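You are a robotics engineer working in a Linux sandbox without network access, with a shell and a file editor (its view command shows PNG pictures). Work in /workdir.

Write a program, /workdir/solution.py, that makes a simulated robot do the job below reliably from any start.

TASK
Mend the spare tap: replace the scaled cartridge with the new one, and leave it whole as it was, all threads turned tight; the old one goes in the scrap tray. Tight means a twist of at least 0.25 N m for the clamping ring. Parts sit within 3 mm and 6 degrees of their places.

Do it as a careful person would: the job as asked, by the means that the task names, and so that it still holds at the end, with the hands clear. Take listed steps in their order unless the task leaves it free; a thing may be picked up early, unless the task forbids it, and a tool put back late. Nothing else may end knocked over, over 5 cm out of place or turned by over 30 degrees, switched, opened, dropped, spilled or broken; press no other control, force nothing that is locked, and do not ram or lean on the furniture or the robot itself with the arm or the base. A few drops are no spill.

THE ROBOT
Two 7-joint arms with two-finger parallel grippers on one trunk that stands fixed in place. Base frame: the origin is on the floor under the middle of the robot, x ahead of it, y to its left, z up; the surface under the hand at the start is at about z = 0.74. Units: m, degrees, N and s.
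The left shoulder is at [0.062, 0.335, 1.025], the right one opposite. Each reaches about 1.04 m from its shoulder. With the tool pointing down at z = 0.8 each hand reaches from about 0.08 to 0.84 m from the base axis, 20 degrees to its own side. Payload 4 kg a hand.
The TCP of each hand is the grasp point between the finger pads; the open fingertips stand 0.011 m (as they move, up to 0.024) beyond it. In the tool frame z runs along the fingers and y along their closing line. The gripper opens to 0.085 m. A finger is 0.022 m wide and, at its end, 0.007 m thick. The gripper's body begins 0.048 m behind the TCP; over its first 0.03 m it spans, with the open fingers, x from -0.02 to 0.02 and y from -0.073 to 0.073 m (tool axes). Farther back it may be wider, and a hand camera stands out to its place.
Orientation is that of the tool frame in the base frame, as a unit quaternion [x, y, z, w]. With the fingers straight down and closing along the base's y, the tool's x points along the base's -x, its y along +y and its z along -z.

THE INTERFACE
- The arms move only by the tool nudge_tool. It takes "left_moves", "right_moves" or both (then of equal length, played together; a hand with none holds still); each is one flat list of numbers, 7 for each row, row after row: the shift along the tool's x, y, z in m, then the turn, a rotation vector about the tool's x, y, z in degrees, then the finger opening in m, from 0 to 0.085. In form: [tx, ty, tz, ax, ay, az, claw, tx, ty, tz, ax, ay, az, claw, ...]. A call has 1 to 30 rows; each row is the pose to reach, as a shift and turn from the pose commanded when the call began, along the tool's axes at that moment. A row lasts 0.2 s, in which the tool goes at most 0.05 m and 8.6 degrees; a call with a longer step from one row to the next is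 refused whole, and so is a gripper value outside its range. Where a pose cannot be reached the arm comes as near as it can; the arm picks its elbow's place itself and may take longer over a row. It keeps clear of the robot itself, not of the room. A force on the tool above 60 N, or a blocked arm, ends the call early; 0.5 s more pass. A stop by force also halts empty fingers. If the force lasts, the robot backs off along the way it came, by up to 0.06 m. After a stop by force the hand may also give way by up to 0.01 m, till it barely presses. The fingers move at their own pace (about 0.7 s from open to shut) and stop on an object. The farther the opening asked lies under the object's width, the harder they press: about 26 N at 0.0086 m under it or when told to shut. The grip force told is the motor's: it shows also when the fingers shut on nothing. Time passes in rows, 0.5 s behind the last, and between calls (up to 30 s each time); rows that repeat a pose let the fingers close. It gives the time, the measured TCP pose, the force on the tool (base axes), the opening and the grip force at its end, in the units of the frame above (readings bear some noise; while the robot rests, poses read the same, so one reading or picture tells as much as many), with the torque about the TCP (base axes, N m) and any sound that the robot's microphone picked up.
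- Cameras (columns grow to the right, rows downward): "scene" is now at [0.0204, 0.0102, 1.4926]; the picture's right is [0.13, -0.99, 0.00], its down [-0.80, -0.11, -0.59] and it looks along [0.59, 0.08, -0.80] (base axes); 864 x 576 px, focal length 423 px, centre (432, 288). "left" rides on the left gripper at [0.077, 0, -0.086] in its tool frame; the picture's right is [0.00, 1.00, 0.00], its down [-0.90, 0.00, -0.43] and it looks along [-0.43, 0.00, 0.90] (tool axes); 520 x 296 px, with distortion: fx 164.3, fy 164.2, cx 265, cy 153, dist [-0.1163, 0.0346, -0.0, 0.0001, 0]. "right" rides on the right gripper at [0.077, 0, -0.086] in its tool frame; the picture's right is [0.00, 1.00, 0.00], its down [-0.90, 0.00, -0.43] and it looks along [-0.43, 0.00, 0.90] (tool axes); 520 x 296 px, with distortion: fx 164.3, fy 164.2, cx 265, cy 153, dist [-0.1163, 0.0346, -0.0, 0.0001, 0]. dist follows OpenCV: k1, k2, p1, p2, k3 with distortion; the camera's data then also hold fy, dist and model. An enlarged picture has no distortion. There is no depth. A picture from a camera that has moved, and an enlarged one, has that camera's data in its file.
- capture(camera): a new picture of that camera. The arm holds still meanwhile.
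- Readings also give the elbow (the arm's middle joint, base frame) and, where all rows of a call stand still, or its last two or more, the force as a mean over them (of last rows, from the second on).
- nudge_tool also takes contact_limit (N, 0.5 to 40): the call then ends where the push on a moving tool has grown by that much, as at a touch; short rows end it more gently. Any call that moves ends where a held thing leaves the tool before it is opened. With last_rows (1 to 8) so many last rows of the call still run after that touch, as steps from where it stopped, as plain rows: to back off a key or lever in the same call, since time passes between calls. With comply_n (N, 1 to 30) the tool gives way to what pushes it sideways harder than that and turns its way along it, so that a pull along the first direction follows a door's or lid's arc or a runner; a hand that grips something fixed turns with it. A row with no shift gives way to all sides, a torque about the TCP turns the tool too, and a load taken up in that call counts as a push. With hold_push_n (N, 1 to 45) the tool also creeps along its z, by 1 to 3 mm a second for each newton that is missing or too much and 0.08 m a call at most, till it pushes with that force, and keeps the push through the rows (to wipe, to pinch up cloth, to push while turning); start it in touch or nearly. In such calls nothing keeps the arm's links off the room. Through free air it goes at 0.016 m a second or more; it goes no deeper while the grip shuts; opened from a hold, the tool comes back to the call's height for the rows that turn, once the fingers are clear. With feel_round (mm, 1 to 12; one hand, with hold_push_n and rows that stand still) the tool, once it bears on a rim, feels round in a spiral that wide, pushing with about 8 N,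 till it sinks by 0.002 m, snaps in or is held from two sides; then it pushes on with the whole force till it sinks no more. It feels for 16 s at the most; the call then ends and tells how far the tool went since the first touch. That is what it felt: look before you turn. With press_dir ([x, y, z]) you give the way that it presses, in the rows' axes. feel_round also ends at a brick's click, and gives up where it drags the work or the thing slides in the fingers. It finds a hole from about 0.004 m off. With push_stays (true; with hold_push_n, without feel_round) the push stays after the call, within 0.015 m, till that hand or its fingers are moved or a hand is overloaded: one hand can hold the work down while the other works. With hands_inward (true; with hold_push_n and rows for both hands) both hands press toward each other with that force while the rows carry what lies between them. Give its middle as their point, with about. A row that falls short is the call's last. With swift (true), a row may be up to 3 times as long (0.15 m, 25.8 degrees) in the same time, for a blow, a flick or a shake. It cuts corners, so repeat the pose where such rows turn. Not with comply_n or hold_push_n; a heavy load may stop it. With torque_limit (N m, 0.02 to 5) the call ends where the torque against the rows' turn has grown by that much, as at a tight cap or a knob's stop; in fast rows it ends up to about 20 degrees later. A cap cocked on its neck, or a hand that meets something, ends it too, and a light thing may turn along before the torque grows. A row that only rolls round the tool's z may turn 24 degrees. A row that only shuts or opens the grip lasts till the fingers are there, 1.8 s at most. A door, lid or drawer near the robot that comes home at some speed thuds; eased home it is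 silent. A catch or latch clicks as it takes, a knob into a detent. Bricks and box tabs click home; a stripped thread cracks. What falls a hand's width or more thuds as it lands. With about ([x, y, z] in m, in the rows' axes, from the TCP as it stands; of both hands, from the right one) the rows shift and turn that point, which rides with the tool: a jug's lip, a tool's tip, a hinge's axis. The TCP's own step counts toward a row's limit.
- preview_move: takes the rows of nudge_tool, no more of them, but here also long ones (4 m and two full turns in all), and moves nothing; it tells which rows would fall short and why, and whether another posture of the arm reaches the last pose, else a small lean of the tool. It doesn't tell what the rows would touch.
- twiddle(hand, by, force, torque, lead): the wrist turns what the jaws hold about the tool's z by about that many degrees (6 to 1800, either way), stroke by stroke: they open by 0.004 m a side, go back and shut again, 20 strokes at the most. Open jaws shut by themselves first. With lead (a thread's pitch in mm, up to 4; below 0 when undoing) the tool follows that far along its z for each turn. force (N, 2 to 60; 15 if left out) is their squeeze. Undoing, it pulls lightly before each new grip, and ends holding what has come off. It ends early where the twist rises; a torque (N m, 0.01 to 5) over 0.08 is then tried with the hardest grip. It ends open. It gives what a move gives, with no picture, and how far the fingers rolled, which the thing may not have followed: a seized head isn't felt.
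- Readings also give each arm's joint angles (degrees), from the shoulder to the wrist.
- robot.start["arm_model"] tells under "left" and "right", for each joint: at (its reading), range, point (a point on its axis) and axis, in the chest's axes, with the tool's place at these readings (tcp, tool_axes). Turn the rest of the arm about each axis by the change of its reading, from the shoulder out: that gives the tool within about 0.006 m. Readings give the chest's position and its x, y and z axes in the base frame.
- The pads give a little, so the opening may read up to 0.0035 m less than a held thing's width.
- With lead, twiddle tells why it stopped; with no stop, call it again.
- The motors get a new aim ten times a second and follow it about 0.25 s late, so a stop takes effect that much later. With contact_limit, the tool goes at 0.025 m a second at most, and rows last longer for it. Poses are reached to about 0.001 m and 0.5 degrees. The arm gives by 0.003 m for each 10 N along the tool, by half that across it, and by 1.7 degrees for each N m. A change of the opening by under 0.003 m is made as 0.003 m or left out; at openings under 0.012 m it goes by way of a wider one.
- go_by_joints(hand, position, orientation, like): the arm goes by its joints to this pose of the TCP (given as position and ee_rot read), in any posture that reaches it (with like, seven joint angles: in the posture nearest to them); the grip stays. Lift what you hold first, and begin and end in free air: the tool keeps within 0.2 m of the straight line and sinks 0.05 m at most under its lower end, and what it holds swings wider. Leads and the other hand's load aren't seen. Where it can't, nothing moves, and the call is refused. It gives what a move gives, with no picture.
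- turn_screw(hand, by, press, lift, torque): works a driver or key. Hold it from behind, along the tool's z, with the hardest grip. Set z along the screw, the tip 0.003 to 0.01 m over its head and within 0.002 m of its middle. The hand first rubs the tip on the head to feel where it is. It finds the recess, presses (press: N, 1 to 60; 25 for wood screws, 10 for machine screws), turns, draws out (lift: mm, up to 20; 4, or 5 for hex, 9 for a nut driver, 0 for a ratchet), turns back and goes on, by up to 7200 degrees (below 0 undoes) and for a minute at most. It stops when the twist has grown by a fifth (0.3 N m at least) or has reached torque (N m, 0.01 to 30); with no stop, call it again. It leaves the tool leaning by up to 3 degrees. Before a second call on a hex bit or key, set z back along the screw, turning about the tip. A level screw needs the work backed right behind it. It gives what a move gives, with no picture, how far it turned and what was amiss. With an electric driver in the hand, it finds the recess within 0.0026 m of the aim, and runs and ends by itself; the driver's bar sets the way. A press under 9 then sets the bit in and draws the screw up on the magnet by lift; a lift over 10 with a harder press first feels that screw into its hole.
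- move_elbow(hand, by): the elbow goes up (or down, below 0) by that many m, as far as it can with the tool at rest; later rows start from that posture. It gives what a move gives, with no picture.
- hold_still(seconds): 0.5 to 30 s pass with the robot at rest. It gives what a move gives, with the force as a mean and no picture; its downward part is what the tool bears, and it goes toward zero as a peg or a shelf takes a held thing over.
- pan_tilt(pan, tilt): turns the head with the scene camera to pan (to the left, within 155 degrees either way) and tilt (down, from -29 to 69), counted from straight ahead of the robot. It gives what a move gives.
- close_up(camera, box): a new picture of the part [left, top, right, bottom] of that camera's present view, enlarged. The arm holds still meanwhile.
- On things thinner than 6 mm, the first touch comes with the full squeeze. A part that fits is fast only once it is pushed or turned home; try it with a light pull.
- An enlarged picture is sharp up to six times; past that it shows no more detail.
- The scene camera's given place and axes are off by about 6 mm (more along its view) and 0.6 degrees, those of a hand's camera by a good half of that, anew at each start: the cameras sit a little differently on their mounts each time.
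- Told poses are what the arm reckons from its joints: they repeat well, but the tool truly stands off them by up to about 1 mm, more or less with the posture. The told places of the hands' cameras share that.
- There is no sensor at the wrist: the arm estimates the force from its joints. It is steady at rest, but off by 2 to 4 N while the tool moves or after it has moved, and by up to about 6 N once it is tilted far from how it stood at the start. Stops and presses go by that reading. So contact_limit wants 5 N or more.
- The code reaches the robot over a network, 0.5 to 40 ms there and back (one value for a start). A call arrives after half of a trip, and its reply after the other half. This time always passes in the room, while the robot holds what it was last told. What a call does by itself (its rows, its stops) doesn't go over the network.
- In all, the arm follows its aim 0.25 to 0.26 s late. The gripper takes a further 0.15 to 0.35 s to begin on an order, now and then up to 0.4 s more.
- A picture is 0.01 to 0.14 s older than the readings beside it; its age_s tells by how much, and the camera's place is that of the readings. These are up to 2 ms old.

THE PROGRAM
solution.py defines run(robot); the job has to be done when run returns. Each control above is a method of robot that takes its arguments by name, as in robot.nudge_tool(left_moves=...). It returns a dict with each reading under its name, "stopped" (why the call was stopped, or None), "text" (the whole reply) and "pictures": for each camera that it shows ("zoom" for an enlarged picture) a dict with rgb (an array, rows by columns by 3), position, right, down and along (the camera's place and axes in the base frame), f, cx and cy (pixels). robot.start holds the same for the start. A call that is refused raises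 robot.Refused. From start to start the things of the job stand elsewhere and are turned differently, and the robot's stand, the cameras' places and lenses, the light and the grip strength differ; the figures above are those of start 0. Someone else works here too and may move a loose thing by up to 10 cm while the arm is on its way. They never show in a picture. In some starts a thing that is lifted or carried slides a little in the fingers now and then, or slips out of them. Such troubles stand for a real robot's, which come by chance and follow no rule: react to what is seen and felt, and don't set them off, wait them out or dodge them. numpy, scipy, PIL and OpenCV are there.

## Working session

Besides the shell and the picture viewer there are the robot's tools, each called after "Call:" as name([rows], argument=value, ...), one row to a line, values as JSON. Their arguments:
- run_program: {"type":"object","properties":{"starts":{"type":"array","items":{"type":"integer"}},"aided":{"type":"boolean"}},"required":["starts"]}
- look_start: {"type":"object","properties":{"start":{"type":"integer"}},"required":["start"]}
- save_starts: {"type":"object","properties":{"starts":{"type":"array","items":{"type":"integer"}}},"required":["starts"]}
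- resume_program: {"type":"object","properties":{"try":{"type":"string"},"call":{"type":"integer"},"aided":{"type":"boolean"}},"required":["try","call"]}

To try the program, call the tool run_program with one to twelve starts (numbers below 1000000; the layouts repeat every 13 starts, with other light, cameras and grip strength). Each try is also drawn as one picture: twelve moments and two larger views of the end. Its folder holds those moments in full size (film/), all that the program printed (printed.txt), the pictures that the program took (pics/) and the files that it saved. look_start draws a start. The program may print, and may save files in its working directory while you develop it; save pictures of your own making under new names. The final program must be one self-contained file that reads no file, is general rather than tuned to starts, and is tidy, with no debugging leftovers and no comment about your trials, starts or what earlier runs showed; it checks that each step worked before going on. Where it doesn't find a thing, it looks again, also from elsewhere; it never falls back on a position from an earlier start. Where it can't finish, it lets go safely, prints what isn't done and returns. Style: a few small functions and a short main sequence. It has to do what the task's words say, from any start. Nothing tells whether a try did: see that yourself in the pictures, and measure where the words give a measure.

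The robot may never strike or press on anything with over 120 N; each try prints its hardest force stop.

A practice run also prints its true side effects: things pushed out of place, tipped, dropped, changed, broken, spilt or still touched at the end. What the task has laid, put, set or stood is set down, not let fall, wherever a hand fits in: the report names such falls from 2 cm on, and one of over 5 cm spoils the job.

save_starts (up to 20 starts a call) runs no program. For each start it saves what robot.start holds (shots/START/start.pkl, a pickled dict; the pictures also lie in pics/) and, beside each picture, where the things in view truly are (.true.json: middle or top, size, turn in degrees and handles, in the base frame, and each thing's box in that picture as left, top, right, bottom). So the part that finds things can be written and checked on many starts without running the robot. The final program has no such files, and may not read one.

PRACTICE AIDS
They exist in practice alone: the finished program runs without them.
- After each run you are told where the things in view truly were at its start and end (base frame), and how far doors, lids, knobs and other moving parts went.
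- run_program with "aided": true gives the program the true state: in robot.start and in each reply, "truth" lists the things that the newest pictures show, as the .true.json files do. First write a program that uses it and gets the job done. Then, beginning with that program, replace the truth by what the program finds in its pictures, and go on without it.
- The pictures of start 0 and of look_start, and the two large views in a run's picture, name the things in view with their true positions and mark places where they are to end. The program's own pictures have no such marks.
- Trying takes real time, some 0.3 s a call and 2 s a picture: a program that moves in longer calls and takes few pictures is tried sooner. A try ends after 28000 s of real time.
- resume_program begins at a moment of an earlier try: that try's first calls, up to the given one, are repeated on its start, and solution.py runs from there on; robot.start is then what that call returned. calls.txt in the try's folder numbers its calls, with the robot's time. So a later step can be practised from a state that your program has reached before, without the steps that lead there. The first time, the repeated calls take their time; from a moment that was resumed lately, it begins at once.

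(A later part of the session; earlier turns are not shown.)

View /workdir/runs/017_start0/film.png

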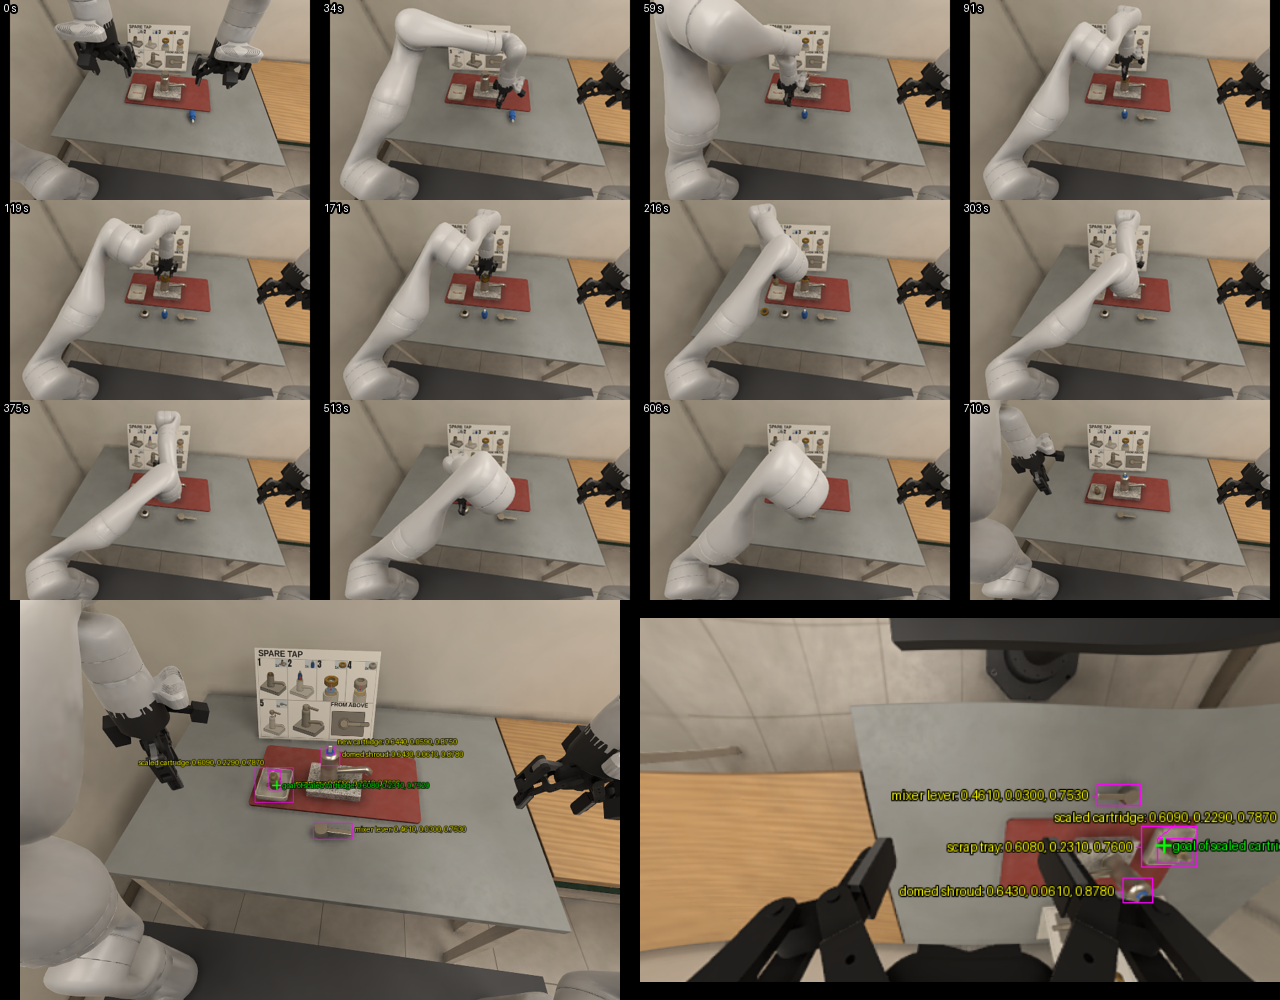

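```bash
cd /workdir; sed -n '151,260p' runs/017_start0/log.txt | cut -c1-210
```

```text
 127  200.6 FIT 23 scrap tray match=0.29 col=0.99 p=[0.6116 0.2361 0.7478] h=-89.8 tilt=0.0 TRUE [0.608, 0.23, 0.76] yaw -90.0 tilt 0 err=[ 3.6  6.1 -0.2]
 127  200.6 MISHAP the scrap tray is not where it was
 128  201.7    l p=[0.607  0.2327 0.8981] h=-89.1 tilt=0.3 err=[-0.2  0.6  0.5] F=[-0.1, -2.3, 0.8] Tz=0.09 w=0.0092 wr=-64  
 129  202.4    l p=[0.607  0.2325 0.9124] h=-89.1 tilt=0.3 err=[ 0.  -0.2 -0. ] F=[-0.3, 1.1, 0.5] Tz=0.06 w=0.0092 wr=-65  
 130  203.1    l p=[0.6068 0.2323 0.9269] h=-89.1 tilt=0.3 err=[-0.2 -0.2  0.1] F=[-0.2, -0.7, 1.0] Tz=-0.13 w=0.0089 wr=-65  
 131  204.4    l p=[0.5808 0.3046 0.9593] h=-70.0 tilt=0.3 err=[  0.    0.6 -10.5] F=[-0.3, 0.5, 1.2] Tz=0.05 w=0.0089 wr=-74  
 132  205.2    l p=[0.5804 0.3035 0.9688] h=-70.0 tilt=0.3 err=[-0.4 -0.5 -1. ] F=[-0.6, 0.6, -1.2] Tz=-0.06 w=0.0089 wr=-74  
 133  205.2 FIT 24 scrap tray match=0.36 col=0.99 p=[0.6065 0.2291 0.7478] h=85.5 tilt=0.0 TRUE [0.608, 0.23, 0.76] yaw -90.0 tilt 0 err=[-1.5 -0.9 -0.2]
 134  214.2    l p=[0.6065 0.2302 0.8858] h=-70.5 tilt=0.0 err=[0.3 0.3 0.3] F=[-1.1, -0.7, 1.5] Tz=0.13 w=0.0089 wr=-80  
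 135  214.2 FIT 25 scrap tray match=0.32 col=0.99 p=[0.6108 0.2292 0.7478] h=86.3 tilt=0.0 TRUE [0.608, 0.23, 0.76] yaw -90.0 tilt 0 err=[ 2.8 -0.8 -0.2]
 135  214.2 MISHAP the scrap tray is not where it was
 136  215.2    l p=[0.6068 0.2299 0.9025] h=-70.5 tilt=0.4 err=[ 0.3 -0.3 -0.1] F=[-2.7, -0.4, -0.7] Tz=0.16 w=0.0089 wr=-81  
 137  215.9    l p=[0.6062 0.23   0.916 ] h=-70.5 tilt=0.4 err=[-0.6  0.1  0. ] F=[-1.3, -0.8, 0.4] Tz=-0.06 w=0.0089 wr=-82  
 138  216.7    l p=[0.6068 0.2297 0.9302] h=-70.5 tilt=0.3 err=[ 0.6 -0.3  0.8] F=[-0.6, -1.4, 0.1] Tz=0.13 w=0.0089 wr=-83  
 139  218.0    l p=[0.5801 0.302  0.9594] h=-70.5 tilt=0.4 err=[ -0.8   0.7 -10.4] F=[-1.4, -1.0, 1.0] Tz=0.14 w=0.0089 wr=-74  
 140  218.7    l p=[0.5814 0.3008 0.9703] h=-70.5 tilt=0.1 err=[ 0.5 -0.5  0.5] F=[-1.8, 0.4, 0.1] Tz=0.03 w=0.0089 wr=-74  
 141  218.7 FIT 26 scrap tray match=0.37 col=0.99 p=[0.6065 0.2291 0.7478] h=-94.3 tilt=0.0 TRUE [0.608, 0.23, 0.76] yaw -90.0 tilt 0 err=[-1.5 -0.9 -0.2]
 142  227.3    l p=[0.6064 0.2305 0.8849] h=-70.5 tilt=0.1 err=[ 0.2  0.5 -0.8] F=[-1.3, -0.9, 0.0] Tz=-0.07 w=0.0089 wr=-81  
 143  227.3 FIT 27 scrap tray match=0.34 col=0.99 p=[0.6096 0.2306 0.7478] h=-93.7 tilt=0.0 TRUE [0.608, 0.23, 0.76] yaw -90.0 tilt 0 err=[ 1.6  0.6 -0.2]
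 144  228.5    l p=[0.606  0.2295 0.8696] h=-70.5 tilt=0.2 err=[-0.2 -0.5  0.3] F=[-0.4, 0.2, 1.4] Tz=0.11 w=0.0089 wr=-80  
 145  229.5    l p=[0.6065 0.2299 0.8431] h=-70.5 tilt=0.5 err=[ 0.3 -0.1 -0.7] F=[0.6, -1.4, 2.2] Tz=0.11 w=0.0089 wr=-79  
 146  231.5    l p=[0.6063 0.2303 0.8286] h=-70.5 tilt=0.3 err=[0.1 0.3 3.8] F=[-1.3, -0.7, 2.5] Tz=0.01 w=0.0089 wr=-78 {'contact_limit': 6} ['stopped in row 5 (left hand): the force on the tool changed by as 
 146  231.5 set down scaled cartridge high -0.0002
 147  232.6    l p=[0.6063 0.2302 0.8286] h=-70.5 tilt=0.3 err= F=[-1.2, -1.1, 1.9] Tz=0.01 w=0.029 wr=-78  
 147  232.6 STEP insert new cartridge real 392
 148  233.6    l p=[0.6059 0.2304 0.8612] h=-70.5 tilt=0.1 err=[-0.4  0.2 -0.2] F=[-1.1, -0.8, 0.8] Tz=0.1 w=0.029 wr=-80  
 149  236.2    l p=[0.4625 0.0412 0.8579] h=-99.1 tilt=0.2 err=[0.5 0.1 0.8] F=[-2.3, -0.7, 1.5] Tz=0.17 w=0.029 wr=-71  
 150  236.2 FIT 28 new cartridge match=0.60 col=0.74 p=[0.4608 0.0402 0.7398] h=173.5 tilt=0.0 TRUE [0.461, 0.04, 0.775] yaw -97.0 tilt 0 err=[-1.7  0.2  0.3]
 150  236.2 FIT 29 new cartridge match=0.68 col=0.74 p=[0.4608 0.0412 0.7381] h=173.2 tilt=0.9 TRUE [0.461, 0.04, 0.775] yaw -97.0 tilt 0 err=[-1.6  0.9 -1.5]
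 151  237.2    l p=[0.461  0.039  0.8398] h=-96.7 tilt=1.1 err=[ 0.1 -1.  -0.1] F=[-1.7, -0.4, 1.6] Tz=0.22 w=0.029 wr=-73  
 152  239.3    l p=[0.4611 0.0408 0.8147] h=-96.7 tilt=1.0 err=[ 0.2  0.8 -0.2] F=[-1.9, 0.1, 1.8] Tz=-0.18 w=0.029 wr=-72 {'contact_limit': 8} 
 153  240.6    l p=[0.461  0.0399 0.8163] h=-96.8 tilt=0.7 err= F=[-2.6, 0.7, 3.6] Tz=-0.04 w=0.0089 wr=-72  
 154  241.6    l p=[0.4607 0.0401 0.8471] h=-96.9 tilt=0.7 err=[-0.3  0.2 -1.2] F=[-1.8, -1.4, -0.2] Tz=-0.14 w=0.0089 wr=-73  
 155  242.3    l p=[0.4606 0.0408 0.8565] h=-96.8 tilt=0.8 err=[-0.1  0.7  0.1] F=[-0.9, 0.1, -0.4] Tz=-0.06 w=0.0089 wr=-74  
 156  243.1    l p=[0.4607 0.0404 0.8647] h=-96.8 tilt=0.8 err=[ 0.1 -0.4 -0.4] F=[-0.9, -1.5, 0.2] Tz=0.22 w=0.0089 wr=-74  
 157  246.4    l p=[0.6363 0.0601 0.9624] h=-2.5 tilt=0.4 err=[-5.6 -0.5 -7.7] F=[-0.5, 0.0, 0.9] Tz=0.06 w=0.0089 wr=-175  ['left hand out of reach, approached as far as the arm can: row 13 (row 13: joint 7 at
 158  247.1    l p=[0.637  0.0599 0.963 ] h=-2.1 tilt=0.4 err=[-4.9 -0.7 -7.1] F=[0.5, -0.1, 1.4] Tz=0.15 w=0.0089 wr=-176  ['left hand out of reach, approached as far as the arm can: row 1 (row 1: joint 7 at i
 159  247.1 FIT 30 new cartridge match=0.59 col=0.51 p=[0.6376 0.0617 0.8839] h=-91.4 tilt=0.2 TRUE [0.64, 0.06, 0.922] yaw -2.0 tilt 1 err=[-2.4  0.2 -2.6]
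 159  247.1 HOLD new cartridge shift [ 0.5 -1.4  0.9] turn [-0.1 -0.  -0.6] now [ 0.1 -1.5 79.1]
 159  247.1 FIT 31 tap match=0.51 col=0.77 p=[0.6417 0.0612 0.7478] h=-89.6 tilt=0.0 TRUE [0.643, 0.027, 0.812] yaw 0.0 tilt 0 err=[-1.   1.2 -0.2]
 160  248.2    l p=[0.637  0.0598 0.9631] h=-2.1 tilt=0.4 err=[-4.2  0.1 -2.8] F=[-0.8, -0.2, 1.1] Tz=0.2 w=0.0089 wr=-176  ['left hand out of reach, approached as far as the arm can: row 1 (row 1: joint 7 at i
 161  249.0    l p=[0.637  0.0598 0.963 ] h=-2.1 tilt=0.4 err=[-4.2  0.1  2.1] F=[-0.7, -0.2, 1.1] Tz=0.19 w=0.0089 wr=-176  ['left hand out of reach, approached as far as the arm can: row 1 (row 1: joint 7 at 
 162  249.7    l p=[0.6373 0.0598 0.962 ] h=-2.1 tilt=0.4 err=[-3.9  0.1  4.1] F=[-1.6, 0.1, 2.1] Tz=0.03 w=0.0089 wr=-176  ['left hand out of reach, approached as far as the arm can: row 1 (row 1: joint 7 at i
 163  252.6    l p=[0.6405 0.0594 0.9168] h=-0.1 tilt=0.3 err=[-0.7 -0.3  0.9] F=[-5.5, -2.1, 4.6] Tz=0.18 w=0.0089 wr=-175 {'contact_limit': 6} 
 163  252.6 put_on new cartridge high -0.0021 off [-0.0007 -0.0003]
 163  252.6 put_on new cartridge high -0.0021 off [-0.0007 -0.0003]
 164  253.8    l p=[0.6407 0.0594 0.9156] h=-0.1 tilt=0.7 err= F=[-2.5, -0.7, 1.8] Tz=0.12 w=0.029 wr=-175  
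 164  253.8 STEP screw_on clamping ring real 431
 165  257.0    l p=[0.4605 0.2758 0.8118] h=-60.1 tilt=0.1 err=[-0.3  0.6  0.2] F=[-2.0, -1.4, 2.0] Tz=0.09 w=0.068 wr=-61  
 166  257.0 FIT 32 clamping ring match=0.52 col=0.66 p=[0.4608 0.2756 0.7399] h=-119.9 tilt=0.4 TRUE [0.461, 0.276, 0.747] yaw 167.0 tilt 0 err=[-0.2 -0.4  0.4]
 166  257.0 FIT 33 clamping ring match=0.65 col=0.65 p=[0.4604 0.2763 0.7382] h=-120.8 tilt=0.9 TRUE [0.461, 0.276, 0.747] yaw 167.0 tilt 0 err=[-0.6  0.4 -1.3]
 167  258.2    l p=[0.4609 0.2767 0.7863] h=-60.5 tilt=0.7 err=[ 0.5  0.2 -0. ] F=[-2.2, 0.1, 2.6] Tz=-0.16 w=0.068 wr=-59  
 168  260.2    l p=[0.4604 0.2764 0.761 ] h=-61.1 tilt=0.8 err=[-0.  -0.1 -0.3] F=[-0.1, 0.3, 0.6] Tz=-0.1 w=0.068 wr=-57 {'contact_limit': 8} 
 169  261.8    l p=[0.4601 0.2766 0.7614] h=-61.0 tilt=0.7 err= F=[-0.3, -0.4, 1.0] Tz=0.05 w=0.0475 wr=-57  
 170  262.8    l p=[0.4598 0.2763 0.7938] h=-61.1 tilt=0.7 err=[-0.3 -0.3  0.4] F=[-1.2, -1.5, 0.5] Tz=-0.05 w=0.0475 wr=-58  
 171  263.6    l p=[0.4608 0.2766 0.8023] h=-61.1 tilt=0.7 err=[ 1.   0.3 -0.8] F=[-1.6, -2.1, 2.3] Tz=0.09 w=0.0475 wr=-59  
 172  264.4    l p=[0.4602 0.2764 0.8117] h=-61.0 tilt=0.8 err=[-0.6 -0.2  0.7] F=[-2.4, -1.4, 1.4] Tz=0.06 w=0.0475 wr=-59  
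 173  267.4    l p=[0.6428 0.0621 0.9403] h=-60.8 tilt=0.2 err=[ 1.2  0.8 -9.7] F=[-1.2, 1.6, 0.1] Tz=0.05 w=0.0475 wr=-117  
 174  268.1    l p=[0.6414 0.0604 0.9507] h=-61.4 tilt=0.6 err=[-0.2 -0.9  0.7] F=[-1.0, -0.2, 2.2] Tz=-0.01 w=0.0475 wr=-117  
 175  268.1 FIT 34 clamping ring match=0.69 col=0.65 p=[0.642  0.0615 0.9257] h=-119.2 tilt=0.8 TRUE [0.643, 0.06, 0.936] yaw 167.0 tilt 1 err=[-1.   1.4 -2.8]
 175  268.1 HOLD clamping ring shift [-0.9 -0.9  1.8] turn [-0.  -0.9 -2. ] now [-0.8 -0.8 25. ]
 175  268.1 FIT 35 tap match=0.58 col=0.61 p=[0.6418 0.0607 0.7478] h=-89.7 tilt=0.0 TRUE [0.643, 0.027, 0.812] yaw 0.0 tilt 0 err=[-1.   0.7 -0.2]
 176  269.6    l p=[0.641  0.0607 0.9128] h=-61.3 tilt=0.8 err=[-0.1  0.8 -1. ] F=[-1.1, -2.3, -0.1] Tz=0.1 w=0.0475 wr=-114  
 177  270.3    l p=[0.6414 0.0597 0.9092] h=-61.3 tilt=0.8 err=[ 0.3 -0.2  0.4] F=[-1.0, -0.8, 0.3] Tz=0.04 w=0.0475 wr=-114  
 178  271.1    l p=[0.6414 0.0599 0.9054] h=-61.3 tilt=1.2 err=[ 0.3 -0.  -0.4] F=[-0.9, -1.7, 1.3] Tz=-0.03 w=0.0475 wr=-113  
 179  272.7    l p=[0.6412 0.0609 0.8925] h=-61.4 tilt=0.8 err=[0.1 1.  4.7] F=[-0.7, -0.8, 3.0] Tz=0.12 w=0.0472 wr=-113 {'contact_limit': 6} ['stopped in row 5 (left hand): the force on the tool changed by as
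 179  272.7 put_on clamping ring high 0.0017 off [0.0001 0.001 ]
 179  272.7 put_on clamping ring high 0.0017 off [0.0001 0.001 ]
 180  273.8    l p=[0.6413 0.0598 0.8924] h=-61.4 tilt=0.8 err= F=[-0.8, -1.8, 1.9] Tz=0.16 w=0.0677 wr=-113  
 181  274.8    l p=[0.6413 0.0598 0.8924] h=-61.4 tilt=0.8 err= F=[-0.8, -1.8, 1.9] Tz=0.17 w=0.0607 wr=-113  
 182  276.1    l p=[0.6407 0.0593 0.8928] h=-14.0 tilt=0.9 err= F=[-1.3, 0.1, 2.7] Tz=0.02 w=0.0607 wr=-160  
 183  276.1 FIT 36 tap match=0.52 col=0.62 p=[0.6424 0.0607 0.7478] h=-89.7 tilt=0.0 TRUE [0.643, 0.027, 0.812] yaw 0.0 tilt 0 err=[-0.4  0.7 -0.2]
 184  277.2    l p=[0.6424 0.0615 0.8936] h=-14.2 tilt=0.5 err=[-0.   0.8 -0.5] F=[-2.9, 0.5, 2.1] Tz=-0.15 w=0.0607 wr=-160  
 185  277.9    l p=[0.6427 0.0604 0.8937] h=-14.2 tilt=0.3 err=[ 0.3 -0.3 -0.3] F=[-2.2, -0.3, 2.6] Tz=0.08 w=0.0607 wr=-161  
 186  279.5    l p=[0.6425 0.0596 0.8946] h=-14.0 tilt=0.2 err= F=[-0.2, -3.4, 3.3] Tz=0.03 w=0.0472 wr=-161  
 187  280.3    l p=[0.6425 0.0596 0.8946] h=-14.0 tilt=0.2 err=[0.  0.  2.5] F=[-0.9, -3.2, 6.1] Tz=0.01 w=0.0472 wr=-161  
 188  287.0    l p=[0.6422 0.0596 0.8935] h=26.0 tilt=0.1 err= F=[-2.1, -2.6, 4.8] Tz=0.02 w=0.0472 wr=147 {'torque_limit': 0.3} 
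 188  287.0 turned 320 stopped False ring z 0.0033
 189  288.1    l p=[0.6426 0.0605 0.8911] h=26.0 tilt=0.5 err= F=[-1.3, -0.5, 1.6] Tz=0.03 w=0.0617 wr=147  
 190  294.0    l p=[0.6424 0.0611 0.8911] h=-27.3 tilt=0.3 err= F=[0.4, -0.6, 1.1] Tz=0.14 w=0.0617 wr=-149  
 191  294.0 FIT 37 tap match=0.57 col=0.64 p=[0.6423 0.0606 0.7478] h=-89.6 tilt=0.0 TRUE [0.643, 0.027, 0.812] yaw 0.0 tilt 0 err=[-0.5  0.6 -0.2]
 192  295.0    l p=[0.6426 0.0598 0.8936] h=-27.4 tilt=0.3 err=[ 0.3 -0.8  0.9] F=[0.1, 0.0, 0.5] Tz=-0.04 w=0.0617 wr=-149  
 193  295.7    l p=[0.6426 0.0609 0.8925] h=-27.5 tilt=0.4 err=[ 0.3  0.3 -0.2] F=[-0.2, -0.5, 0.0] Tz=-0.06 w=0.0617 wr=-148  
 194  297.4    l p=[0.6418 0.0598 0.893 ] h=-27.3 tilt=0.5 err= F=[-1.4, -2.5, 2.0] Tz=-0.13 w=0.0479 wr=-148  
 195  298.1    l p=[0.6418 0.0598 0.893 ] h=-27.3 tilt=0.5 err=[-0.   0.   2.5] F=[-2.1, -2.0, 4.5] Tz=-0.11 w=0.0479 wr=-148  
 196  302.0    l p=[0.642  0.0599 0.8926] h=-99.3 tilt=0.4 err= F=[-1.8, -3.9, 0.8] Tz=-0.01 w=0.0479 wr=-78 {'torque_limit': 0.3} ['stopped in row 5 (left hand): the torque grew by the amount asked; the comman
 196  302.0 turned 72 stopped True ring z 0.0030
 197  302.8    l p=[0.642  0.0599 0.8926] h=-100.6 tilt=0.4 err= F=[-0.9, -3.2, 0.1] Tz=0.1 w=0.0479 wr=-77  
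 198  303.5    l p=[0.642  0.0599 0.8926] h=-101.4 tilt=0.4 err= F=[-1.3, -2.3, 0.4] Tz=0.11 w=0.0479 wr=-76  
 199  304.2    l p=[0.642  0.0599 0.8926] h=-102.3 tilt=0.4 err= F=[-1.0, -1.3, 0.3] Tz=0.04 w=0.0479 wr=-75  
 200  305.0    l p=[0.642  0.0599 0.8926] h=-103.4 tilt=0.4 err= F=[-1.2, -0.7, 1.6] Tz=0.14 w=0.0479 wr=-74  
 201  305.7    l p=[0.642  0.0599 0.8926] h=-104.4 tilt=0.4 err= F=[-1.3, -0.4, 2.4] Tz=0.07 w=0.0479 wr=-74  
 202  306.4    l p=[0.6421 0.0599 0.8926] h=-105.7 tilt=0.4 err= F=[-2.4, -0.5, 2.4] Tz=0.06 w=0.0479 wr=-72  
 203  307.2    l p=[0.6421 0.0599 0.8926] h=-106.5 tilt=0.4 err= F=[-1.8, -0.4, 2.6] Tz=0.12 w=0.0479 wr=-71  
 204  308.1    l p=[0.6421 0.0599 0.8927] h=-106.6 tilt=0.4 err= F=[-1.8, -0.4, 2.4] Tz=0.09 w=0.0611 wr=-71  
 205  310.2    l p=[0.642  0.0597 0.8925] h=-17.6 tilt=0.3 err= F=[-1.7, -1.0, -0.3] Tz=0.19 w=0.0611 wr=-158  
 206  310.2 FIT 38 tap match=0.52 col=0.63 p=[0.6423 0.0606 0.7478] h=-89.6 tilt=0.0 TRUE [0.643, 0.027, 0.812] yaw 0.0 tilt 0 err=[-0.5  0.6 -0.2]
 207  311.2    l p=[0.6421 0.061  0.8923] h=-17.9 tilt=0.3 err=[-0.2  0.4 -0.1] F=[-1.8, -1.8, 0.2] Tz=0.05 w=0.0611 wr=-158  
 208  313.0    l p=[0.642  0.0597 0.8927] h=-17.9 tilt=0.4 err= F=[-6.1, -3.1, 0.3] Tz=0.11 w=0.0479 wr=-158  
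 209  313.8    l p=[0.642  0.0597 0.8927] h=-17.9 tilt=0.3 err=[ 0.  -0.   2.5] F=[-6.5, -2.9, 4.6] Tz=0.12 w=0.0479 wr=-158  
 210  319.8    l p=[0.6421 0.0597 0.8915] h=22.1 tilt=0.2 err= F=[-2.9, -2.1, 6.0] Tz=-0.17 w=0.0479 wr=149 {'torque_limit': 0.3} 
 210  319.8 turned 320 stopped False ring z 0.0017
 211  321.8    l p=[0.6421 0.0598 0.8914] h=22.0 tilt=0.2 err= F=[-0.3, 0.0, 2.7] Tz=0.0 w=0.0611 wr=149  
 212  327.6    l p=[0.6425 0.0613 0.8895] h=-29.2 tilt=0.2 err= F=[-0.4, -1.0, 2.5] Tz=-0.03 w=0.0611 wr=-147  
 213  327.6 FIT 39 tap match=0.57 col=0.63 p=[0.6423 0.0607 0.7478] h=-89.6 tilt=0.0 TRUE [0.643, 0.027, 0.812] yaw 0.0 tilt 0 err=[-0.5  0.7 -0.2]
 214  328.6    l p=[0.6428 0.0602 0.8912] h=-29.5 tilt=0.3 err=[ 0.5 -0.5  0.1] F=[-1.5, -0.2, 2.9] Tz=0.1 w=0.0611 wr=-147  
 215  330.4    l p=[0.6423 0.0596 0.8916] h=-29.1 tilt=0.2 err= F=[-1.0, -2.9, 3.3] Tz=0.06 w=0.0475 wr=-147  
 216  331.2    l p=[0.6423 0.0596 0.8916] h=-29.1 tilt=0.3 err=[ 0.  -0.   2.5] F=[-1.0, -2.6, 6.4] Tz=0.13 w=0.0475 wr=-147  
 217  336.6    l p=[0.6421 0.06   0.8902] h=52.5 tilt=0.0 err= F=[-0.5, -1.9, 5.4] Tz=0.22 w=0.0475 wr=120 {'torque_limit': 0.3} 
 217  336.6 turned 278 stopped False ring z 0.0005
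```

```bash
cd /workdir; sed -n '261,700p' runs/017_start0/log.txt | grep -n -E "turned|tight|STEP|MISHAP|FIT|HOLD|put_on|hold_push|set down" | cut -c1-250 | head -120
```

```text
2: 218  338.5 turned 42 stopped False ring z 0.0003
5: 221  345.8 FIT 40 tap match=0.59 col=0.63 p=[0.6423 0.0605 0.7478] h=-89.6 tilt=0.0 TRUE [0.643, 0.027, 0.812] yaw 0.0 tilt 0 err=[-0.4  0.5 -0.2]
12: 227  353.4 turned 50 stopped True ring z 0.0001
22: 237  361.7 FIT 41 tap match=0.52 col=0.64 p=[0.6422 0.0609 0.7478] h=-89.7 tilt=0.0 TRUE [0.643, 0.027, 0.812] yaw 0.0 tilt 0 err=[-0.6  0.9 -0.2]
26: 240  365.5 turned 10 stopped True ring z 0.0001
36: 250  372.8 FIT 42 tap match=0.52 col=0.63 p=[0.6424 0.061  0.7478] h=-89.8 tilt=0.0 TRUE [0.643, 0.027, 0.812] yaw 0.0 tilt 0 err=[-0.5  1.  -0.2]
43: 256  378.8 turned 6 stopped True ring z 0.0000
53: 266  385.9 FIT 43 tap match=0.50 col=0.63 p=[0.6423 0.061  0.7478] h=-89.7 tilt=0.0 TRUE [0.643, 0.027, 0.812] yaw 0.0 tilt 0 err=[-0.6  1.  -0.2]
60: 272  391.6 turned 1 stopped True ring z 0.0000
70: 282  400.1 FIT 44 tap match=0.51 col=0.64 p=[0.6426 0.061  0.7478] h=-89.7 tilt=0.0 TRUE [0.643, 0.027, 0.812] yaw 0.0 tilt 0 err=[-0.3  1.  -0.2]
74: 285  403.6 turned 1 stopped True ring z 0.0000
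84: 295  410.5 FIT 45 tap match=0.49 col=0.63 p=[0.6427 0.061  0.7478] h=-89.8 tilt=0.0 TRUE [0.643, 0.027, 0.812] yaw 0.0 tilt 0 err=[-0.1  1.  -0.2]
89: 299  414.7 turned 1 stopped True ring z 0.0000
99: 309  421.7 FIT 46 tap match=0.50 col=0.63 p=[0.6426 0.061  0.7478] h=-89.8 tilt=0.0 TRUE [0.643, 0.027, 0.812] yaw 0.0 tilt 0 err=[-0.3  1.  -0.2]
104: 313  426.2 turned 1 stopped True ring z 0.0000
114: 323  433.1 FIT 47 tap match=0.51 col=0.63 p=[0.6423 0.0613 0.7478] h=-89.8 tilt=0.0 TRUE [0.643, 0.027, 0.812] yaw 0.0 tilt 0 err=[-0.6  1.3 -0.2]
119: 327  437.4 turned 2 stopped True ring z 0.0000
129: 337  444.4 FIT 48 tap match=0.51 col=0.63 p=[0.6426 0.0612 0.7478] h=-89.8 tilt=0.0 TRUE [0.643, 0.027, 0.812] yaw 0.0 tilt 0 err=[-0.2  1.2 -0.2]
136: 343  450.4 turned 1 stopped True ring z 0.0000
146: 353  457.4 FIT 49 tap match=0.50 col=0.63 p=[0.6424 0.0612 0.7478] h=-89.9 tilt=0.0 TRUE [0.643, 0.027, 0.812] yaw 0.0 tilt 0 err=[-0.5  1.2 -0.2]
152: 358  463.4 turned 19 stopped True ring z 0.0000
162: 368  470.6 FIT 50 tap match=0.50 col=0.63 p=[0.6426 0.0612 0.7478] h=-90.0 tilt=0.0 TRUE [0.643, 0.027, 0.812] yaw 0.0 tilt 0 err=[-0.4  1.2 -0.2]
167: 372  475.0 turned 3 stopped True ring z 0.0000
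177: 382  482.1 FIT 51 tap match=0.50 col=0.63 p=[0.6427 0.0612 0.7478] h=-89.9 tilt=0.0 TRUE [0.643, 0.027, 0.812] yaw 0.0 tilt 0 err=[-0.3  1.2 -0.2]
182: 386  487.0 turned 1 stopped True ring z 0.0000
192: 396  494.0 FIT 52 tap match=0.49 col=0.63 p=[0.6428 0.0613 0.7478] h=-90.0 tilt=0.0 TRUE [0.643, 0.027, 0.812] yaw 0.0 tilt 0 err=[-0.3  1.3 -0.2]
198: 401  499.1 turned 1 stopped True ring z 0.0000
201: 403  500.6 tight after 1130
203: 404  501.7 STEP press_on shroud real 1017
205: 406  505.0 FIT 53 shroud match=0.57 col=1.00 p=[0.461  0.1549 0.7399] h=-88.7 tilt=0.1 TRUE [0.462, 0.156, 0.753] yaw 0.0 tilt 0 err=[-1.1 -1.1  0.3]
206: 406  505.0 FIT 54 shroud match=0.71 col=1.00 p=[0.4608 0.1553 0.7386] h=-87.1 tilt=0.7 TRUE [0.462, 0.156, 0.753] yaw 0.0 tilt 0 err=[-1.1 -0.6 -1. ]
215: 415  516.6 FIT 55 shroud match=0.68 col=0.92 p=[0.6435 0.0617 0.9246] h=-86.8 tilt=1.5 TRUE [0.644, 0.061, 0.94] yaw 0.0 tilt 1 err=[-0.5  0.5 -2.1]
216: 415  516.6 HOLD shroud shift [-0.5 -0.2  0.5] turn [-0.  -1.1 -0.2] now [ 0.1 -0.2 22.6]
217: 415  516.6 FIT 56 tap match=0.59 col=0.53 p=[0.6423 0.0616 0.7478] h=-90.0 tilt=0.0 TRUE [0.643, 0.027, 0.812] yaw 0.0 tilt 0 err=[-0.7  1.6 -0.2]
222: 419  521.1 put_on shroud high -0.0002 off [ 0.0003 -0.0005]
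223: 419  521.1 put_on shroud high -0.0002 off [ 0.0003 -0.0005]
224: 420  522.7    l p=[0.6426 0.0613 0.8838] h=-87.2 tilt=1.4 err= F=[-5.0, 1.2, 23.5] Tz=0.08 w=0.0531 wr=-92 {'hold_push_n': 24} 
225: 421  524.2    l p=[0.6426 0.0613 0.8836] h=-87.2 tilt=1.5 err= F=[-6.6, 1.9, 30.0] Tz=0.06 w=0.0531 wr=-92 {'hold_push_n': 30} 
226: 422  525.7    l p=[0.6427 0.0613 0.8836] h=-87.3 tilt=1.6 err= F=[-7.7, 2.3, 35.4] Tz=0.03 w=0.0531 wr=-92 {'hold_push_n': 36} 
232: 427  533.9 set down shroud high -0.0018
234: 428  535.2 MISHAP the shroud did not snap home
238: 432  537.8 FIT 57 shroud match=0.54 col=1.00 p=[0.4607 0.0652 0.74  ] h=-85.3 tilt=0.3 TRUE [0.462, 0.065, 0.753] yaw 3.0 tilt 0 err=[-1.3  0.1  0.4]
239: 432  537.8 FIT 58 shroud match=0.72 col=1.00 p=[0.4606 0.0657 0.7386] h=-84.5 tilt=0.5 TRUE [0.462, 0.065, 0.753] yaw 3.0 tilt 0 err=[-1.3  0.7 -1. ]
248: 441  549.3 FIT 59 shroud match=0.68 col=0.95 p=[0.6426 0.0614 0.9247] h=-84.4 tilt=1.3 TRUE [0.643, 0.061, 0.94] yaw 4.0 tilt 1 err=[-0.4  0.2 -2. ]
249: 441  549.3 HOLD shroud shift [-0.2 -0.2  0.5] turn [ 0. -1. -0.] now [-0.1 -0.1 22.6]
250: 441  549.3 FIT 60 tap match=0.59 col=0.55 p=[0.6422 0.0611 0.7478] h=-89.9 tilt=0.0 TRUE [0.643, 0.027, 0.812] yaw 0.0 tilt 0 err=[-0.8  1.1 -0.2]
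255: 445  555.0 put_on shroud high -0.0003 off [0.0001 0.0001]
256: 445  555.0 put_on shroud high -0.0003 off [0.0001 0.0001]
257: 446  556.5    l p=[0.6423 0.0617 0.8839] h=-84.8 tilt=1.9 err= F=[-6.0, 2.3, 21.4] Tz=-0.06 w=0.0531 wr=-94 {'hold_push_n': 24} ['heard: snap']
259: 447  558.1 STEP press_on lever real 1106
263: 451  563.0 FIT 61 lever match=0.59 col=1.00 p=[ 0.4608 -0.0547  0.7398] h=-89.3 tilt=0.0 TRUE [0.462, -0.088, 0.753] yaw 0.0 tilt 0 err=[-1.2  0.8 -0.3]
264: 451  563.0 FIT 62 lever match=0.64 col=1.00 p=[ 0.4606 -0.0542  0.7382] h=-89.3 tilt=0.8 TRUE [0.462, -0.088, 0.753] yaw 0.0 tilt 0 err=[-1.3  1.5 -2. ]
273: 460  574.1 FIT 63 lever match=0.49 col=0.86 p=[0.6422 0.066  0.922 ] h=-90.6 tilt=8.5 TRUE [0.642, 0.029, 0.937] yaw -1.0 tilt 0 err=[ 0.2  3.2 -2.9]
274: 460  574.1 HOLD lever shift [-3.8 -0.2  2.7] turn [ 0.  -8.3  0.5] now [-3.6 -0.2 26.5]
275: 460  574.1 FIT 64 tap match=0.55 col=0.69 p=[0.6422 0.0614 0.7478] h=-90.2 tilt=0.0 TRUE [0.643, 0.027, 0.812] yaw 0.0 tilt 0 err=[-0.9  1.4 -0.2]
280: 464  581.0 set down lever high -0.0002
282: 465  582.1 MISHAP the lever sat askew in the hand
288: 471  586.8 FIT 65 lever match=0.60 col=1.00 p=[0.4577 0.0609 0.7663] h=-88.6 tilt=177.0 TRUE [0.461, 0.03, 0.753] yaw -1.0 tilt 0 err=[-3.3 -0.7  0.6]
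290: 473  605.6 FIT 66 lever match=0.67 col=1.00 p=[0.4601 0.0678 0.7663] h=-90.2 tilt=177.0 TRUE [0.461, 0.03, 0.753] yaw -1.0 tilt 0 err=[-0.9  6.3  0.6]
291: 473  605.6 FIT 67 lever match=0.69 col=1.00 p=[0.4597 0.0678 0.7645] h=-90.2 tilt=175.8 TRUE [0.461, 0.03, 0.753] yaw -1.0 tilt 0 err=[-1.1  6.6 -1.8]
293: 475  607.4 FIT 68 lever match=0.31 col=1.00 p=[0.4588 0.0562 0.7663] h=-89.3 tilt=177.0 TRUE [0.461, 0.03, 0.753] yaw -1.0 tilt 0 err=[-2.2 -5.4  0.6]
294: 475  607.4 FIT 69 lever match=0.33 col=1.00 p=[0.4618 0.0563 0.767 ] h=-90.1 tilt=178.3 TRUE [0.461, 0.03, 0.753] yaw -1.0 tilt 0 err=[ 0.5 -6.   1.3]
295: 475  607.4 MISHAP the lever is not where it was
301: 481  612.0 FIT 70 lever match=0.63 col=1.00 p=[0.4605 0.0686 0.7663] h=-91.2 tilt=177.0 TRUE [0.461, 0.03, 0.753] yaw -1.0 tilt 0 err=[-0.4  7.   0.6]
303: 483  630.7 FIT 71 lever match=0.64 col=1.00 p=[0.4599 0.0677 0.7663] h=-90.4 tilt=177.0 TRUE [0.461, 0.03, 0.753] yaw -1.0 tilt 0 err=[-1.1  6.1  0.6]
304: 483  630.7 FIT 72 lever match=0.66 col=1.00 p=[0.46   0.0677 0.7643] h=-90.3 tilt=175.2 TRUE [0.461, 0.03, 0.753] yaw -1.0 tilt 0 err=[-1.1  6.7 -2.4]
306: 485  632.6 FIT 73 lever match=0.29 col=1.00 p=[0.4618 0.0572 0.7663] h=-90.4 tilt=177.0 TRUE [0.461, 0.03, 0.753] yaw -1.0 tilt 0 err=[ 0.8 -4.4  0.6]
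307: 485  632.6 FIT 74 lever match=0.32 col=1.00 p=[0.4618 0.0576 0.7669] h=-90.2 tilt=179.0 TRUE [0.461, 0.03, 0.753] yaw -1.0 tilt 0 err=[ 0.7 -4.9  1.1]
308: 485  632.6 MISHAP the lever is not where it was
314: 491  638.3 FIT 75 lever match=0.66 col=1.00 p=[0.4587 0.0686 0.7663] h=-89.4 tilt=177.0 TRUE [0.461, 0.03, 0.753] yaw -1.0 tilt 0 err=[-2.3  7.   0.6]
316: 493  654.3 FIT 76 lever match=0.64 col=1.00 p=[0.46   0.0677 0.7663] h=-90.0 tilt=177.0 TRUE [0.461, 0.03, 0.753] yaw -1.0 tilt 0 err=[-1.   6.2  0.6]
317: 493  654.3 FIT 77 lever match=0.67 col=1.00 p=[0.4603 0.0678 0.7646] h=-90.4 tilt=174.1 TRUE [0.461, 0.03, 0.753] yaw -1.0 tilt 0 err=[-0.7  7.2 -2.7]
319: 495  656.0 FIT 78 lever match=0.33 col=1.00 p=[0.462  0.0562 0.7663] h=-90.7 tilt=177.0 TRUE [0.461, 0.03, 0.753] yaw -1.0 tilt 0 err=[ 1.  -5.4  0.6]
320: 495  656.0 FIT 79 lever match=0.36 col=1.00 p=[0.4617 0.056  0.7663] h=-90.7 tilt=175.2 TRUE [0.461, 0.03, 0.753] yaw -1.0 tilt 0 err=[ 0.1 -5.6  0.8]
322: 497  657.1 FIT 80 lever match=0.26 col=1.00 p=[0.4596 0.0562 0.7663] h=-90.3 tilt=177.0 TRUE [0.461, 0.03, 0.753] yaw -1.0 tilt 0 err=[-1.4 -5.3  0.6]
323: 497  657.1 FIT 81 lever match=0.28 col=1.00 p=[0.4621 0.0572 0.7668] h=-90.8 tilt=178.9 TRUE [0.461, 0.03, 0.753] yaw -1.0 tilt 0 err=[ 1.  -5.1  1. ]
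324: 497  657.1 MISHAP the lever is not where it was
330: 503  661.9 FIT 82 lever match=0.70 col=1.00 p=[0.4588 0.0681 0.7663] h=-89.9 tilt=177.0 TRUE [0.461, 0.03, 0.753] yaw -1.0 tilt 0 err=[-2.2  6.5  0.6]
332: 505  679.5 FIT 83 lever match=0.66 col=1.00 p=[0.4603 0.0674 0.7663] h=-90.3 tilt=177.0 TRUE [0.461, 0.03, 0.753] yaw -1.0 tilt 0 err=[-0.7  5.9  0.6]
333: 505  679.5 FIT 84 lever match=0.69 col=1.00 p=[0.4602 0.0674 0.7655] h=-90.3 tilt=174.2 TRUE [0.461, 0.03, 0.753] yaw -1.0 tilt 0 err=[-0.7  6.8 -1.7]
335: 507  681.1 FIT 85 lever match=0.31 col=1.00 p=[0.462  0.0568 0.7663] h=-90.7 tilt=177.0 TRUE [0.461, 0.03, 0.753] yaw -1.0 tilt 0 err=[ 1.  -4.8  0.6]
336: 507  681.1 FIT 86 lever match=0.32 col=1.00 p=[0.4619 0.0566 0.7663] h=-91.2 tilt=174.7 TRUE [0.461, 0.03, 0.753] yaw -1.0 tilt 0 err=[ 0.3 -4.8  0.3]
337: 507  681.1 MISHAP the lever is not where it was
343: 513  685.8 FIT 87 lever match=0.65 col=1.00 p=[0.4585 0.0683 0.7663] h=-89.3 tilt=177.0 TRUE [0.461, 0.03, 0.753] yaw -1.0 tilt 0 err=[-2.5  6.7  0.6]
345: 515  701.6 FIT 88 lever match=0.61 col=1.00 p=[0.4597 0.0674 0.7663] h=-89.8 tilt=177.0 TRUE [0.461, 0.03, 0.753] yaw -1.0 tilt 0 err=[-1.3  5.8  0.6]
346: 515  701.6 FIT 89 lever match=0.68 col=1.00 p=[0.4601 0.0679 0.7643] h=-90.3 tilt=174.6 TRUE [0.461, 0.03, 0.753] yaw -1.0 tilt 0 err=[-0.8  7.2 -2.8]
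348: 517  703.2 FIT 90 lever match=0.27 col=1.00 p=[0.4619 0.0569 0.7663] h=-90.5 tilt=177.0 TRUE [0.461, 0.03, 0.753] yaw -1.0 tilt 0 err=[ 0.9 -4.7  0.6]
349: 517  703.2 FIT 91 lever match=0.32 col=1.00 p=[0.46   0.0712 0.7639] h=-89.7 tilt=175.4 TRUE [0.461, 0.03, 0.753] yaw -1.0 tilt 0 err=[-1.4 10.  -2.4]
350: 517  703.2 MISHAP the lever is not where it was
```

```bash
cd /workdir; awk '$1>=226 && $1<=246' runs/017_start0/log.txt | cut -c1-200; echo ...; awk '$1>=396 && $1<=404' runs/017_start0/log.txt | cut -c1-200; echo ...;  awk '$1>=416 && $1<=424' runs/017_start0/log.txt | cut -c1-220; grep -n "heard" runs/017_start0/log.txt | cut -c1-20,140-; sed -n '196,198p;420,423p' runs/017_start0/calls.txt | cut -c1-300
```

```text
 226  350.7    l p=[0.6415 0.0603 0.89  ] h=-31.0 tilt=0.2 err=[0.  0.  2.5] F=[-4.2, -4.7, 5.8] Tz=0.02 w=0.0479 wr=-145  
 227  353.4    l p=[0.642  0.0607 0.8896] h=-81.2 tilt=0.3 err= F=[-3.1, -0.5, 3.4] Tz=-0.28 w=0.0479 wr=-96 {'torque_limit': 0.3} ['stopped in row 10 (left hand): the torque grew by the amount asked;
 227  353.4 turned 50 stopped True ring z 0.0001
 228  354.2    l p=[0.642  0.0607 0.8895] h=-81.8 tilt=0.4 err= F=[-2.0, 0.3, 2.0] Tz=0.25 w=0.0479 wr=-95  
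 229  354.9    l p=[0.642  0.0607 0.8895] h=-82.5 tilt=0.4 err= F=[-0.8, 0.5, 2.6] Tz=0.2 w=0.0479 wr=-94  
 230  355.6    l p=[0.6419 0.0609 0.8893] h=-83.7 tilt=0.3 err= F=[-1.6, 0.2, 2.9] Tz=0.31 w=0.0479 wr=-93  
 231  356.4    l p=[0.6419 0.061  0.8893] h=-84.7 tilt=0.3 err= F=[-0.7, 0.0, 2.5] Tz=0.3 w=0.0475 wr=-92  
 232  357.1    l p=[0.642  0.061  0.8893] h=-85.9 tilt=0.3 err= F=[-0.9, 0.4, 2.0] Tz=0.32 w=0.0475 wr=-91  
 233  357.9    l p=[0.642  0.061  0.8893] h=-86.5 tilt=0.3 err= F=[0.2, -0.7, 2.6] Tz=0.23 w=0.0475 wr=-91  
 234  358.6    l p=[0.642  0.0611 0.8893] h=-87.9 tilt=0.3 err= F=[-1.1, -0.4, 2.6] Tz=0.18 w=0.0475 wr=-89  
 235  359.9    l p=[0.642  0.0611 0.8893] h=-88.4 tilt=0.3 err= F=[-0.9, -1.0, 2.4] Tz=0.0 w=0.0607 wr=-89  
 236  361.7    l p=[0.642  0.0606 0.8892] h=-16.6 tilt=0.2 err= F=[-0.7, -0.2, 0.6] Tz=0.14 w=0.0607 wr=-159  
 237  361.7 FIT 41 tap match=0.52 col=0.64 p=[0.6422 0.0609 0.7478] h=-89.7 tilt=0.0 TRUE [0.643, 0.027, 0.812] yaw 0.0 tilt 0 err=[-0.6  0.9 -0.2]
 238  363.6    l p=[0.6419 0.0598 0.8896] h=-16.8 tilt=0.3 err= F=[0.1, -3.1, 1.4] Tz=0.05 w=0.0479 wr=-159  
 239  364.3    l p=[0.6419 0.0598 0.8896] h=-16.8 tilt=0.3 err=[-0.   0.   2.5] F=[-0.5, -2.8, 5.5] Tz=0.04 w=0.0479 wr=-159  
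 240  365.5    l p=[0.6417 0.06   0.8889] h=-27.0 tilt=0.3 err= F=[0.0, -2.8, 1.3] Tz=-0.28 w=0.0472 wr=-149 {'torque_limit': 0.3} ['stopped in row 3 (left hand): the torque grew by the amount asked; 
 240  365.5 turned 10 stopped True ring z 0.0001
 241  366.2    l p=[0.6416 0.06   0.8889] h=-27.0 tilt=0.3 err= F=[-0.9, -3.3, 0.5] Tz=0.33 w=0.0472 wr=-149  
 242  366.9    l p=[0.6416 0.06   0.8889] h=-27.8 tilt=0.3 err= F=[0.3, -1.6, 0.1] Tz=0.62 w=0.0472 wr=-148  
 243  367.7    l p=[0.6416 0.0601 0.8888] h=-28.7 tilt=0.3 err= F=[0.7, -0.7, 0.0] Tz=0.54 w=0.0472 wr=-147  
 244  368.4    l p=[0.6416 0.0601 0.8887] h=-29.5 tilt=0.3 err= F=[0.0, -0.5, 0.9] Tz=0.61 w=0.0472 wr=-146  
 245  369.1    l p=[0.6416 0.0601 0.8887] h=-30.6 tilt=0.3 err= F=[-2.2, -1.9, 2.5] Tz=0.52 w=0.0472 wr=-145  
 246  369.9    l p=[0.6416 0.0601 0.8886] h=-31.4 tilt=0.3 err= F=[-2.7, -2.6, 3.2] Tz=0.5 w=0.0472 wr=-144  
...
 396  494.0 FIT 52 tap match=0.49 col=0.63 p=[0.6428 0.0613 0.7478] h=-90.0 tilt=0.0 TRUE [0.643, 0.027, 0.812] yaw 0.0 tilt 0 err=[-0.3  1.3 -0.2]
 397  495.0    l p=[0.6427 0.0622 0.8893] h=-15.7 tilt=0.4 err=[-0.1  0.9 -0.1] F=[0.1, -1.8, 1.8] Tz=-0.08 w=0.0611 wr=-160  
 398  495.8    l p=[0.6429 0.061  0.8893] h=-15.7 tilt=0.2 err=[ 0.1 -0.3 -0.1] F=[0.3, -2.3, 1.6] Tz=-0.09 w=0.0611 wr=-160  
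 399  497.5    l p=[0.6427 0.0602 0.89  ] h=-15.6 tilt=0.1 err= F=[0.7, -5.2, 2.1] Tz=0.04 w=0.0475 wr=-160  
 400  498.2    l p=[0.6426 0.0603 0.8899] h=-15.6 tilt=0.2 err=[-0.1  0.1  2.4] F=[-0.4, -4.8, 6.5] Tz=0.06 w=0.0475 wr=-160  
 401  499.1    l p=[0.6424 0.0604 0.8895] h=-16.9 tilt=0.3 err= F=[-2.5, -1.5, 2.6] Tz=-0.02 w=0.0475 wr=-159 {'torque_limit': 0.3} ['stopped in row 2 (left hand): the torque grew by the amount asked;
 401  499.1 turned 1 stopped True ring z 0.0000
 402  499.8    l p=[0.6424 0.0604 0.8895] h=-16.9 tilt=0.3 err= F=[-1.8, -2.0, 2.4] Tz=0.23 w=0.0475 wr=-159  
 403  500.6    l p=[0.6424 0.0604 0.8895] h=-17.4 tilt=0.3 err= F=[-0.7, -1.4, 2.2] Tz=0.83 w=0.0475 wr=-158  
 403  500.6 tight after 1130
 404  501.7    l p=[0.6424 0.0604 0.8895] h=-18.4 tilt=0.3 err= F=[-1.3, -0.6, 2.9] Tz=0.21 w=0.068 wr=-157  
 404  501.7 STEP press_on shroud real 1017
...
 416  517.9    l p=[0.641 0.061 0.915] h=-87.0 tilt=0.9 err=[-1.1 -1.   0.6] F=[-1.2, -0.9, 2.6] Tz=-0.18 w=0.0535 wr=-94  
 417  518.7    l p=[0.6431 0.0633 0.9092] h=-87.0 tilt=0.7 err=[ 1.   1.3 -0.2] F=[-0.8, -1.5, 0.6] Tz=-0.03 w=0.0535 wr=-93  
 418  519.4    l p=[0.6416 0.0617 0.9066] h=-87.0 tilt=0.9 err=[-0.5 -0.3  0.2] F=[-0.4, -1.4, 1.2] Tz=0.09 w=0.0535 wr=-93  
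 419  521.1    l p=[0.6424 0.0615 0.8862] h=-87.0 tilt=0.8 err=[ 0.3 -0.5  2.8] F=[-0.6, -1.6, 5.1] Tz=0.13 w=0.0535 wr=-92 {'contact_limit': 6} 
 419  521.1 put_on shroud high -0.0002 off [ 0.0003 -0.0005]
 419  521.1 put_on shroud high -0.0002 off [ 0.0003 -0.0005]
 420  522.7    l p=[0.6426 0.0613 0.8838] h=-87.2 tilt=1.4 err= F=[-5.0, 1.2, 23.5] Tz=0.08 w=0.0531 wr=-92 {'hold_push_n': 24} 
 421  524.2    l p=[0.6426 0.0613 0.8836] h=-87.2 tilt=1.5 err= F=[-6.6, 1.9, 30.0] Tz=0.06 w=0.0531 wr=-92 {'hold_push_n': 30} 
 422  525.7    l p=[0.6427 0.0613 0.8836] h=-87.3 tilt=1.6 err= F=[-7.7, 2.3, 35.4] Tz=0.03 w=0.0531 wr=-92 {'hold_push_n': 36} 
 423  527.5    l p=[0.6423 0.061  0.8901] h=-87.0 tilt=1.1 err=[ -0.4  -0.3 -23.5] F=[-0.6, -2.7, 1.6] Tz=-0.12 w=0.0531 wr=-92  
 424  528.8    l p=[0.6419 0.0611 0.9495] h=-87.0 tilt=1.0 err=[-0.4  0.1 -0.6] F=[-1.2, -0.8, 1.5] Tz=-0.05 w=0.0531 wr=-96  
63:  51   71.5    l pop']
80:  66   91.2    l pop']
517: 446  556.5    ld: snap']
196 302.0 s nudge_tool
197 302.8 s nudge_tool
198 303.5 s nudge_tool
420 522.7 s nudge_tool
421 524.2 s nudge_tool
422 525.7 s nudge_tool
423 527.5 s nudge_tool
```

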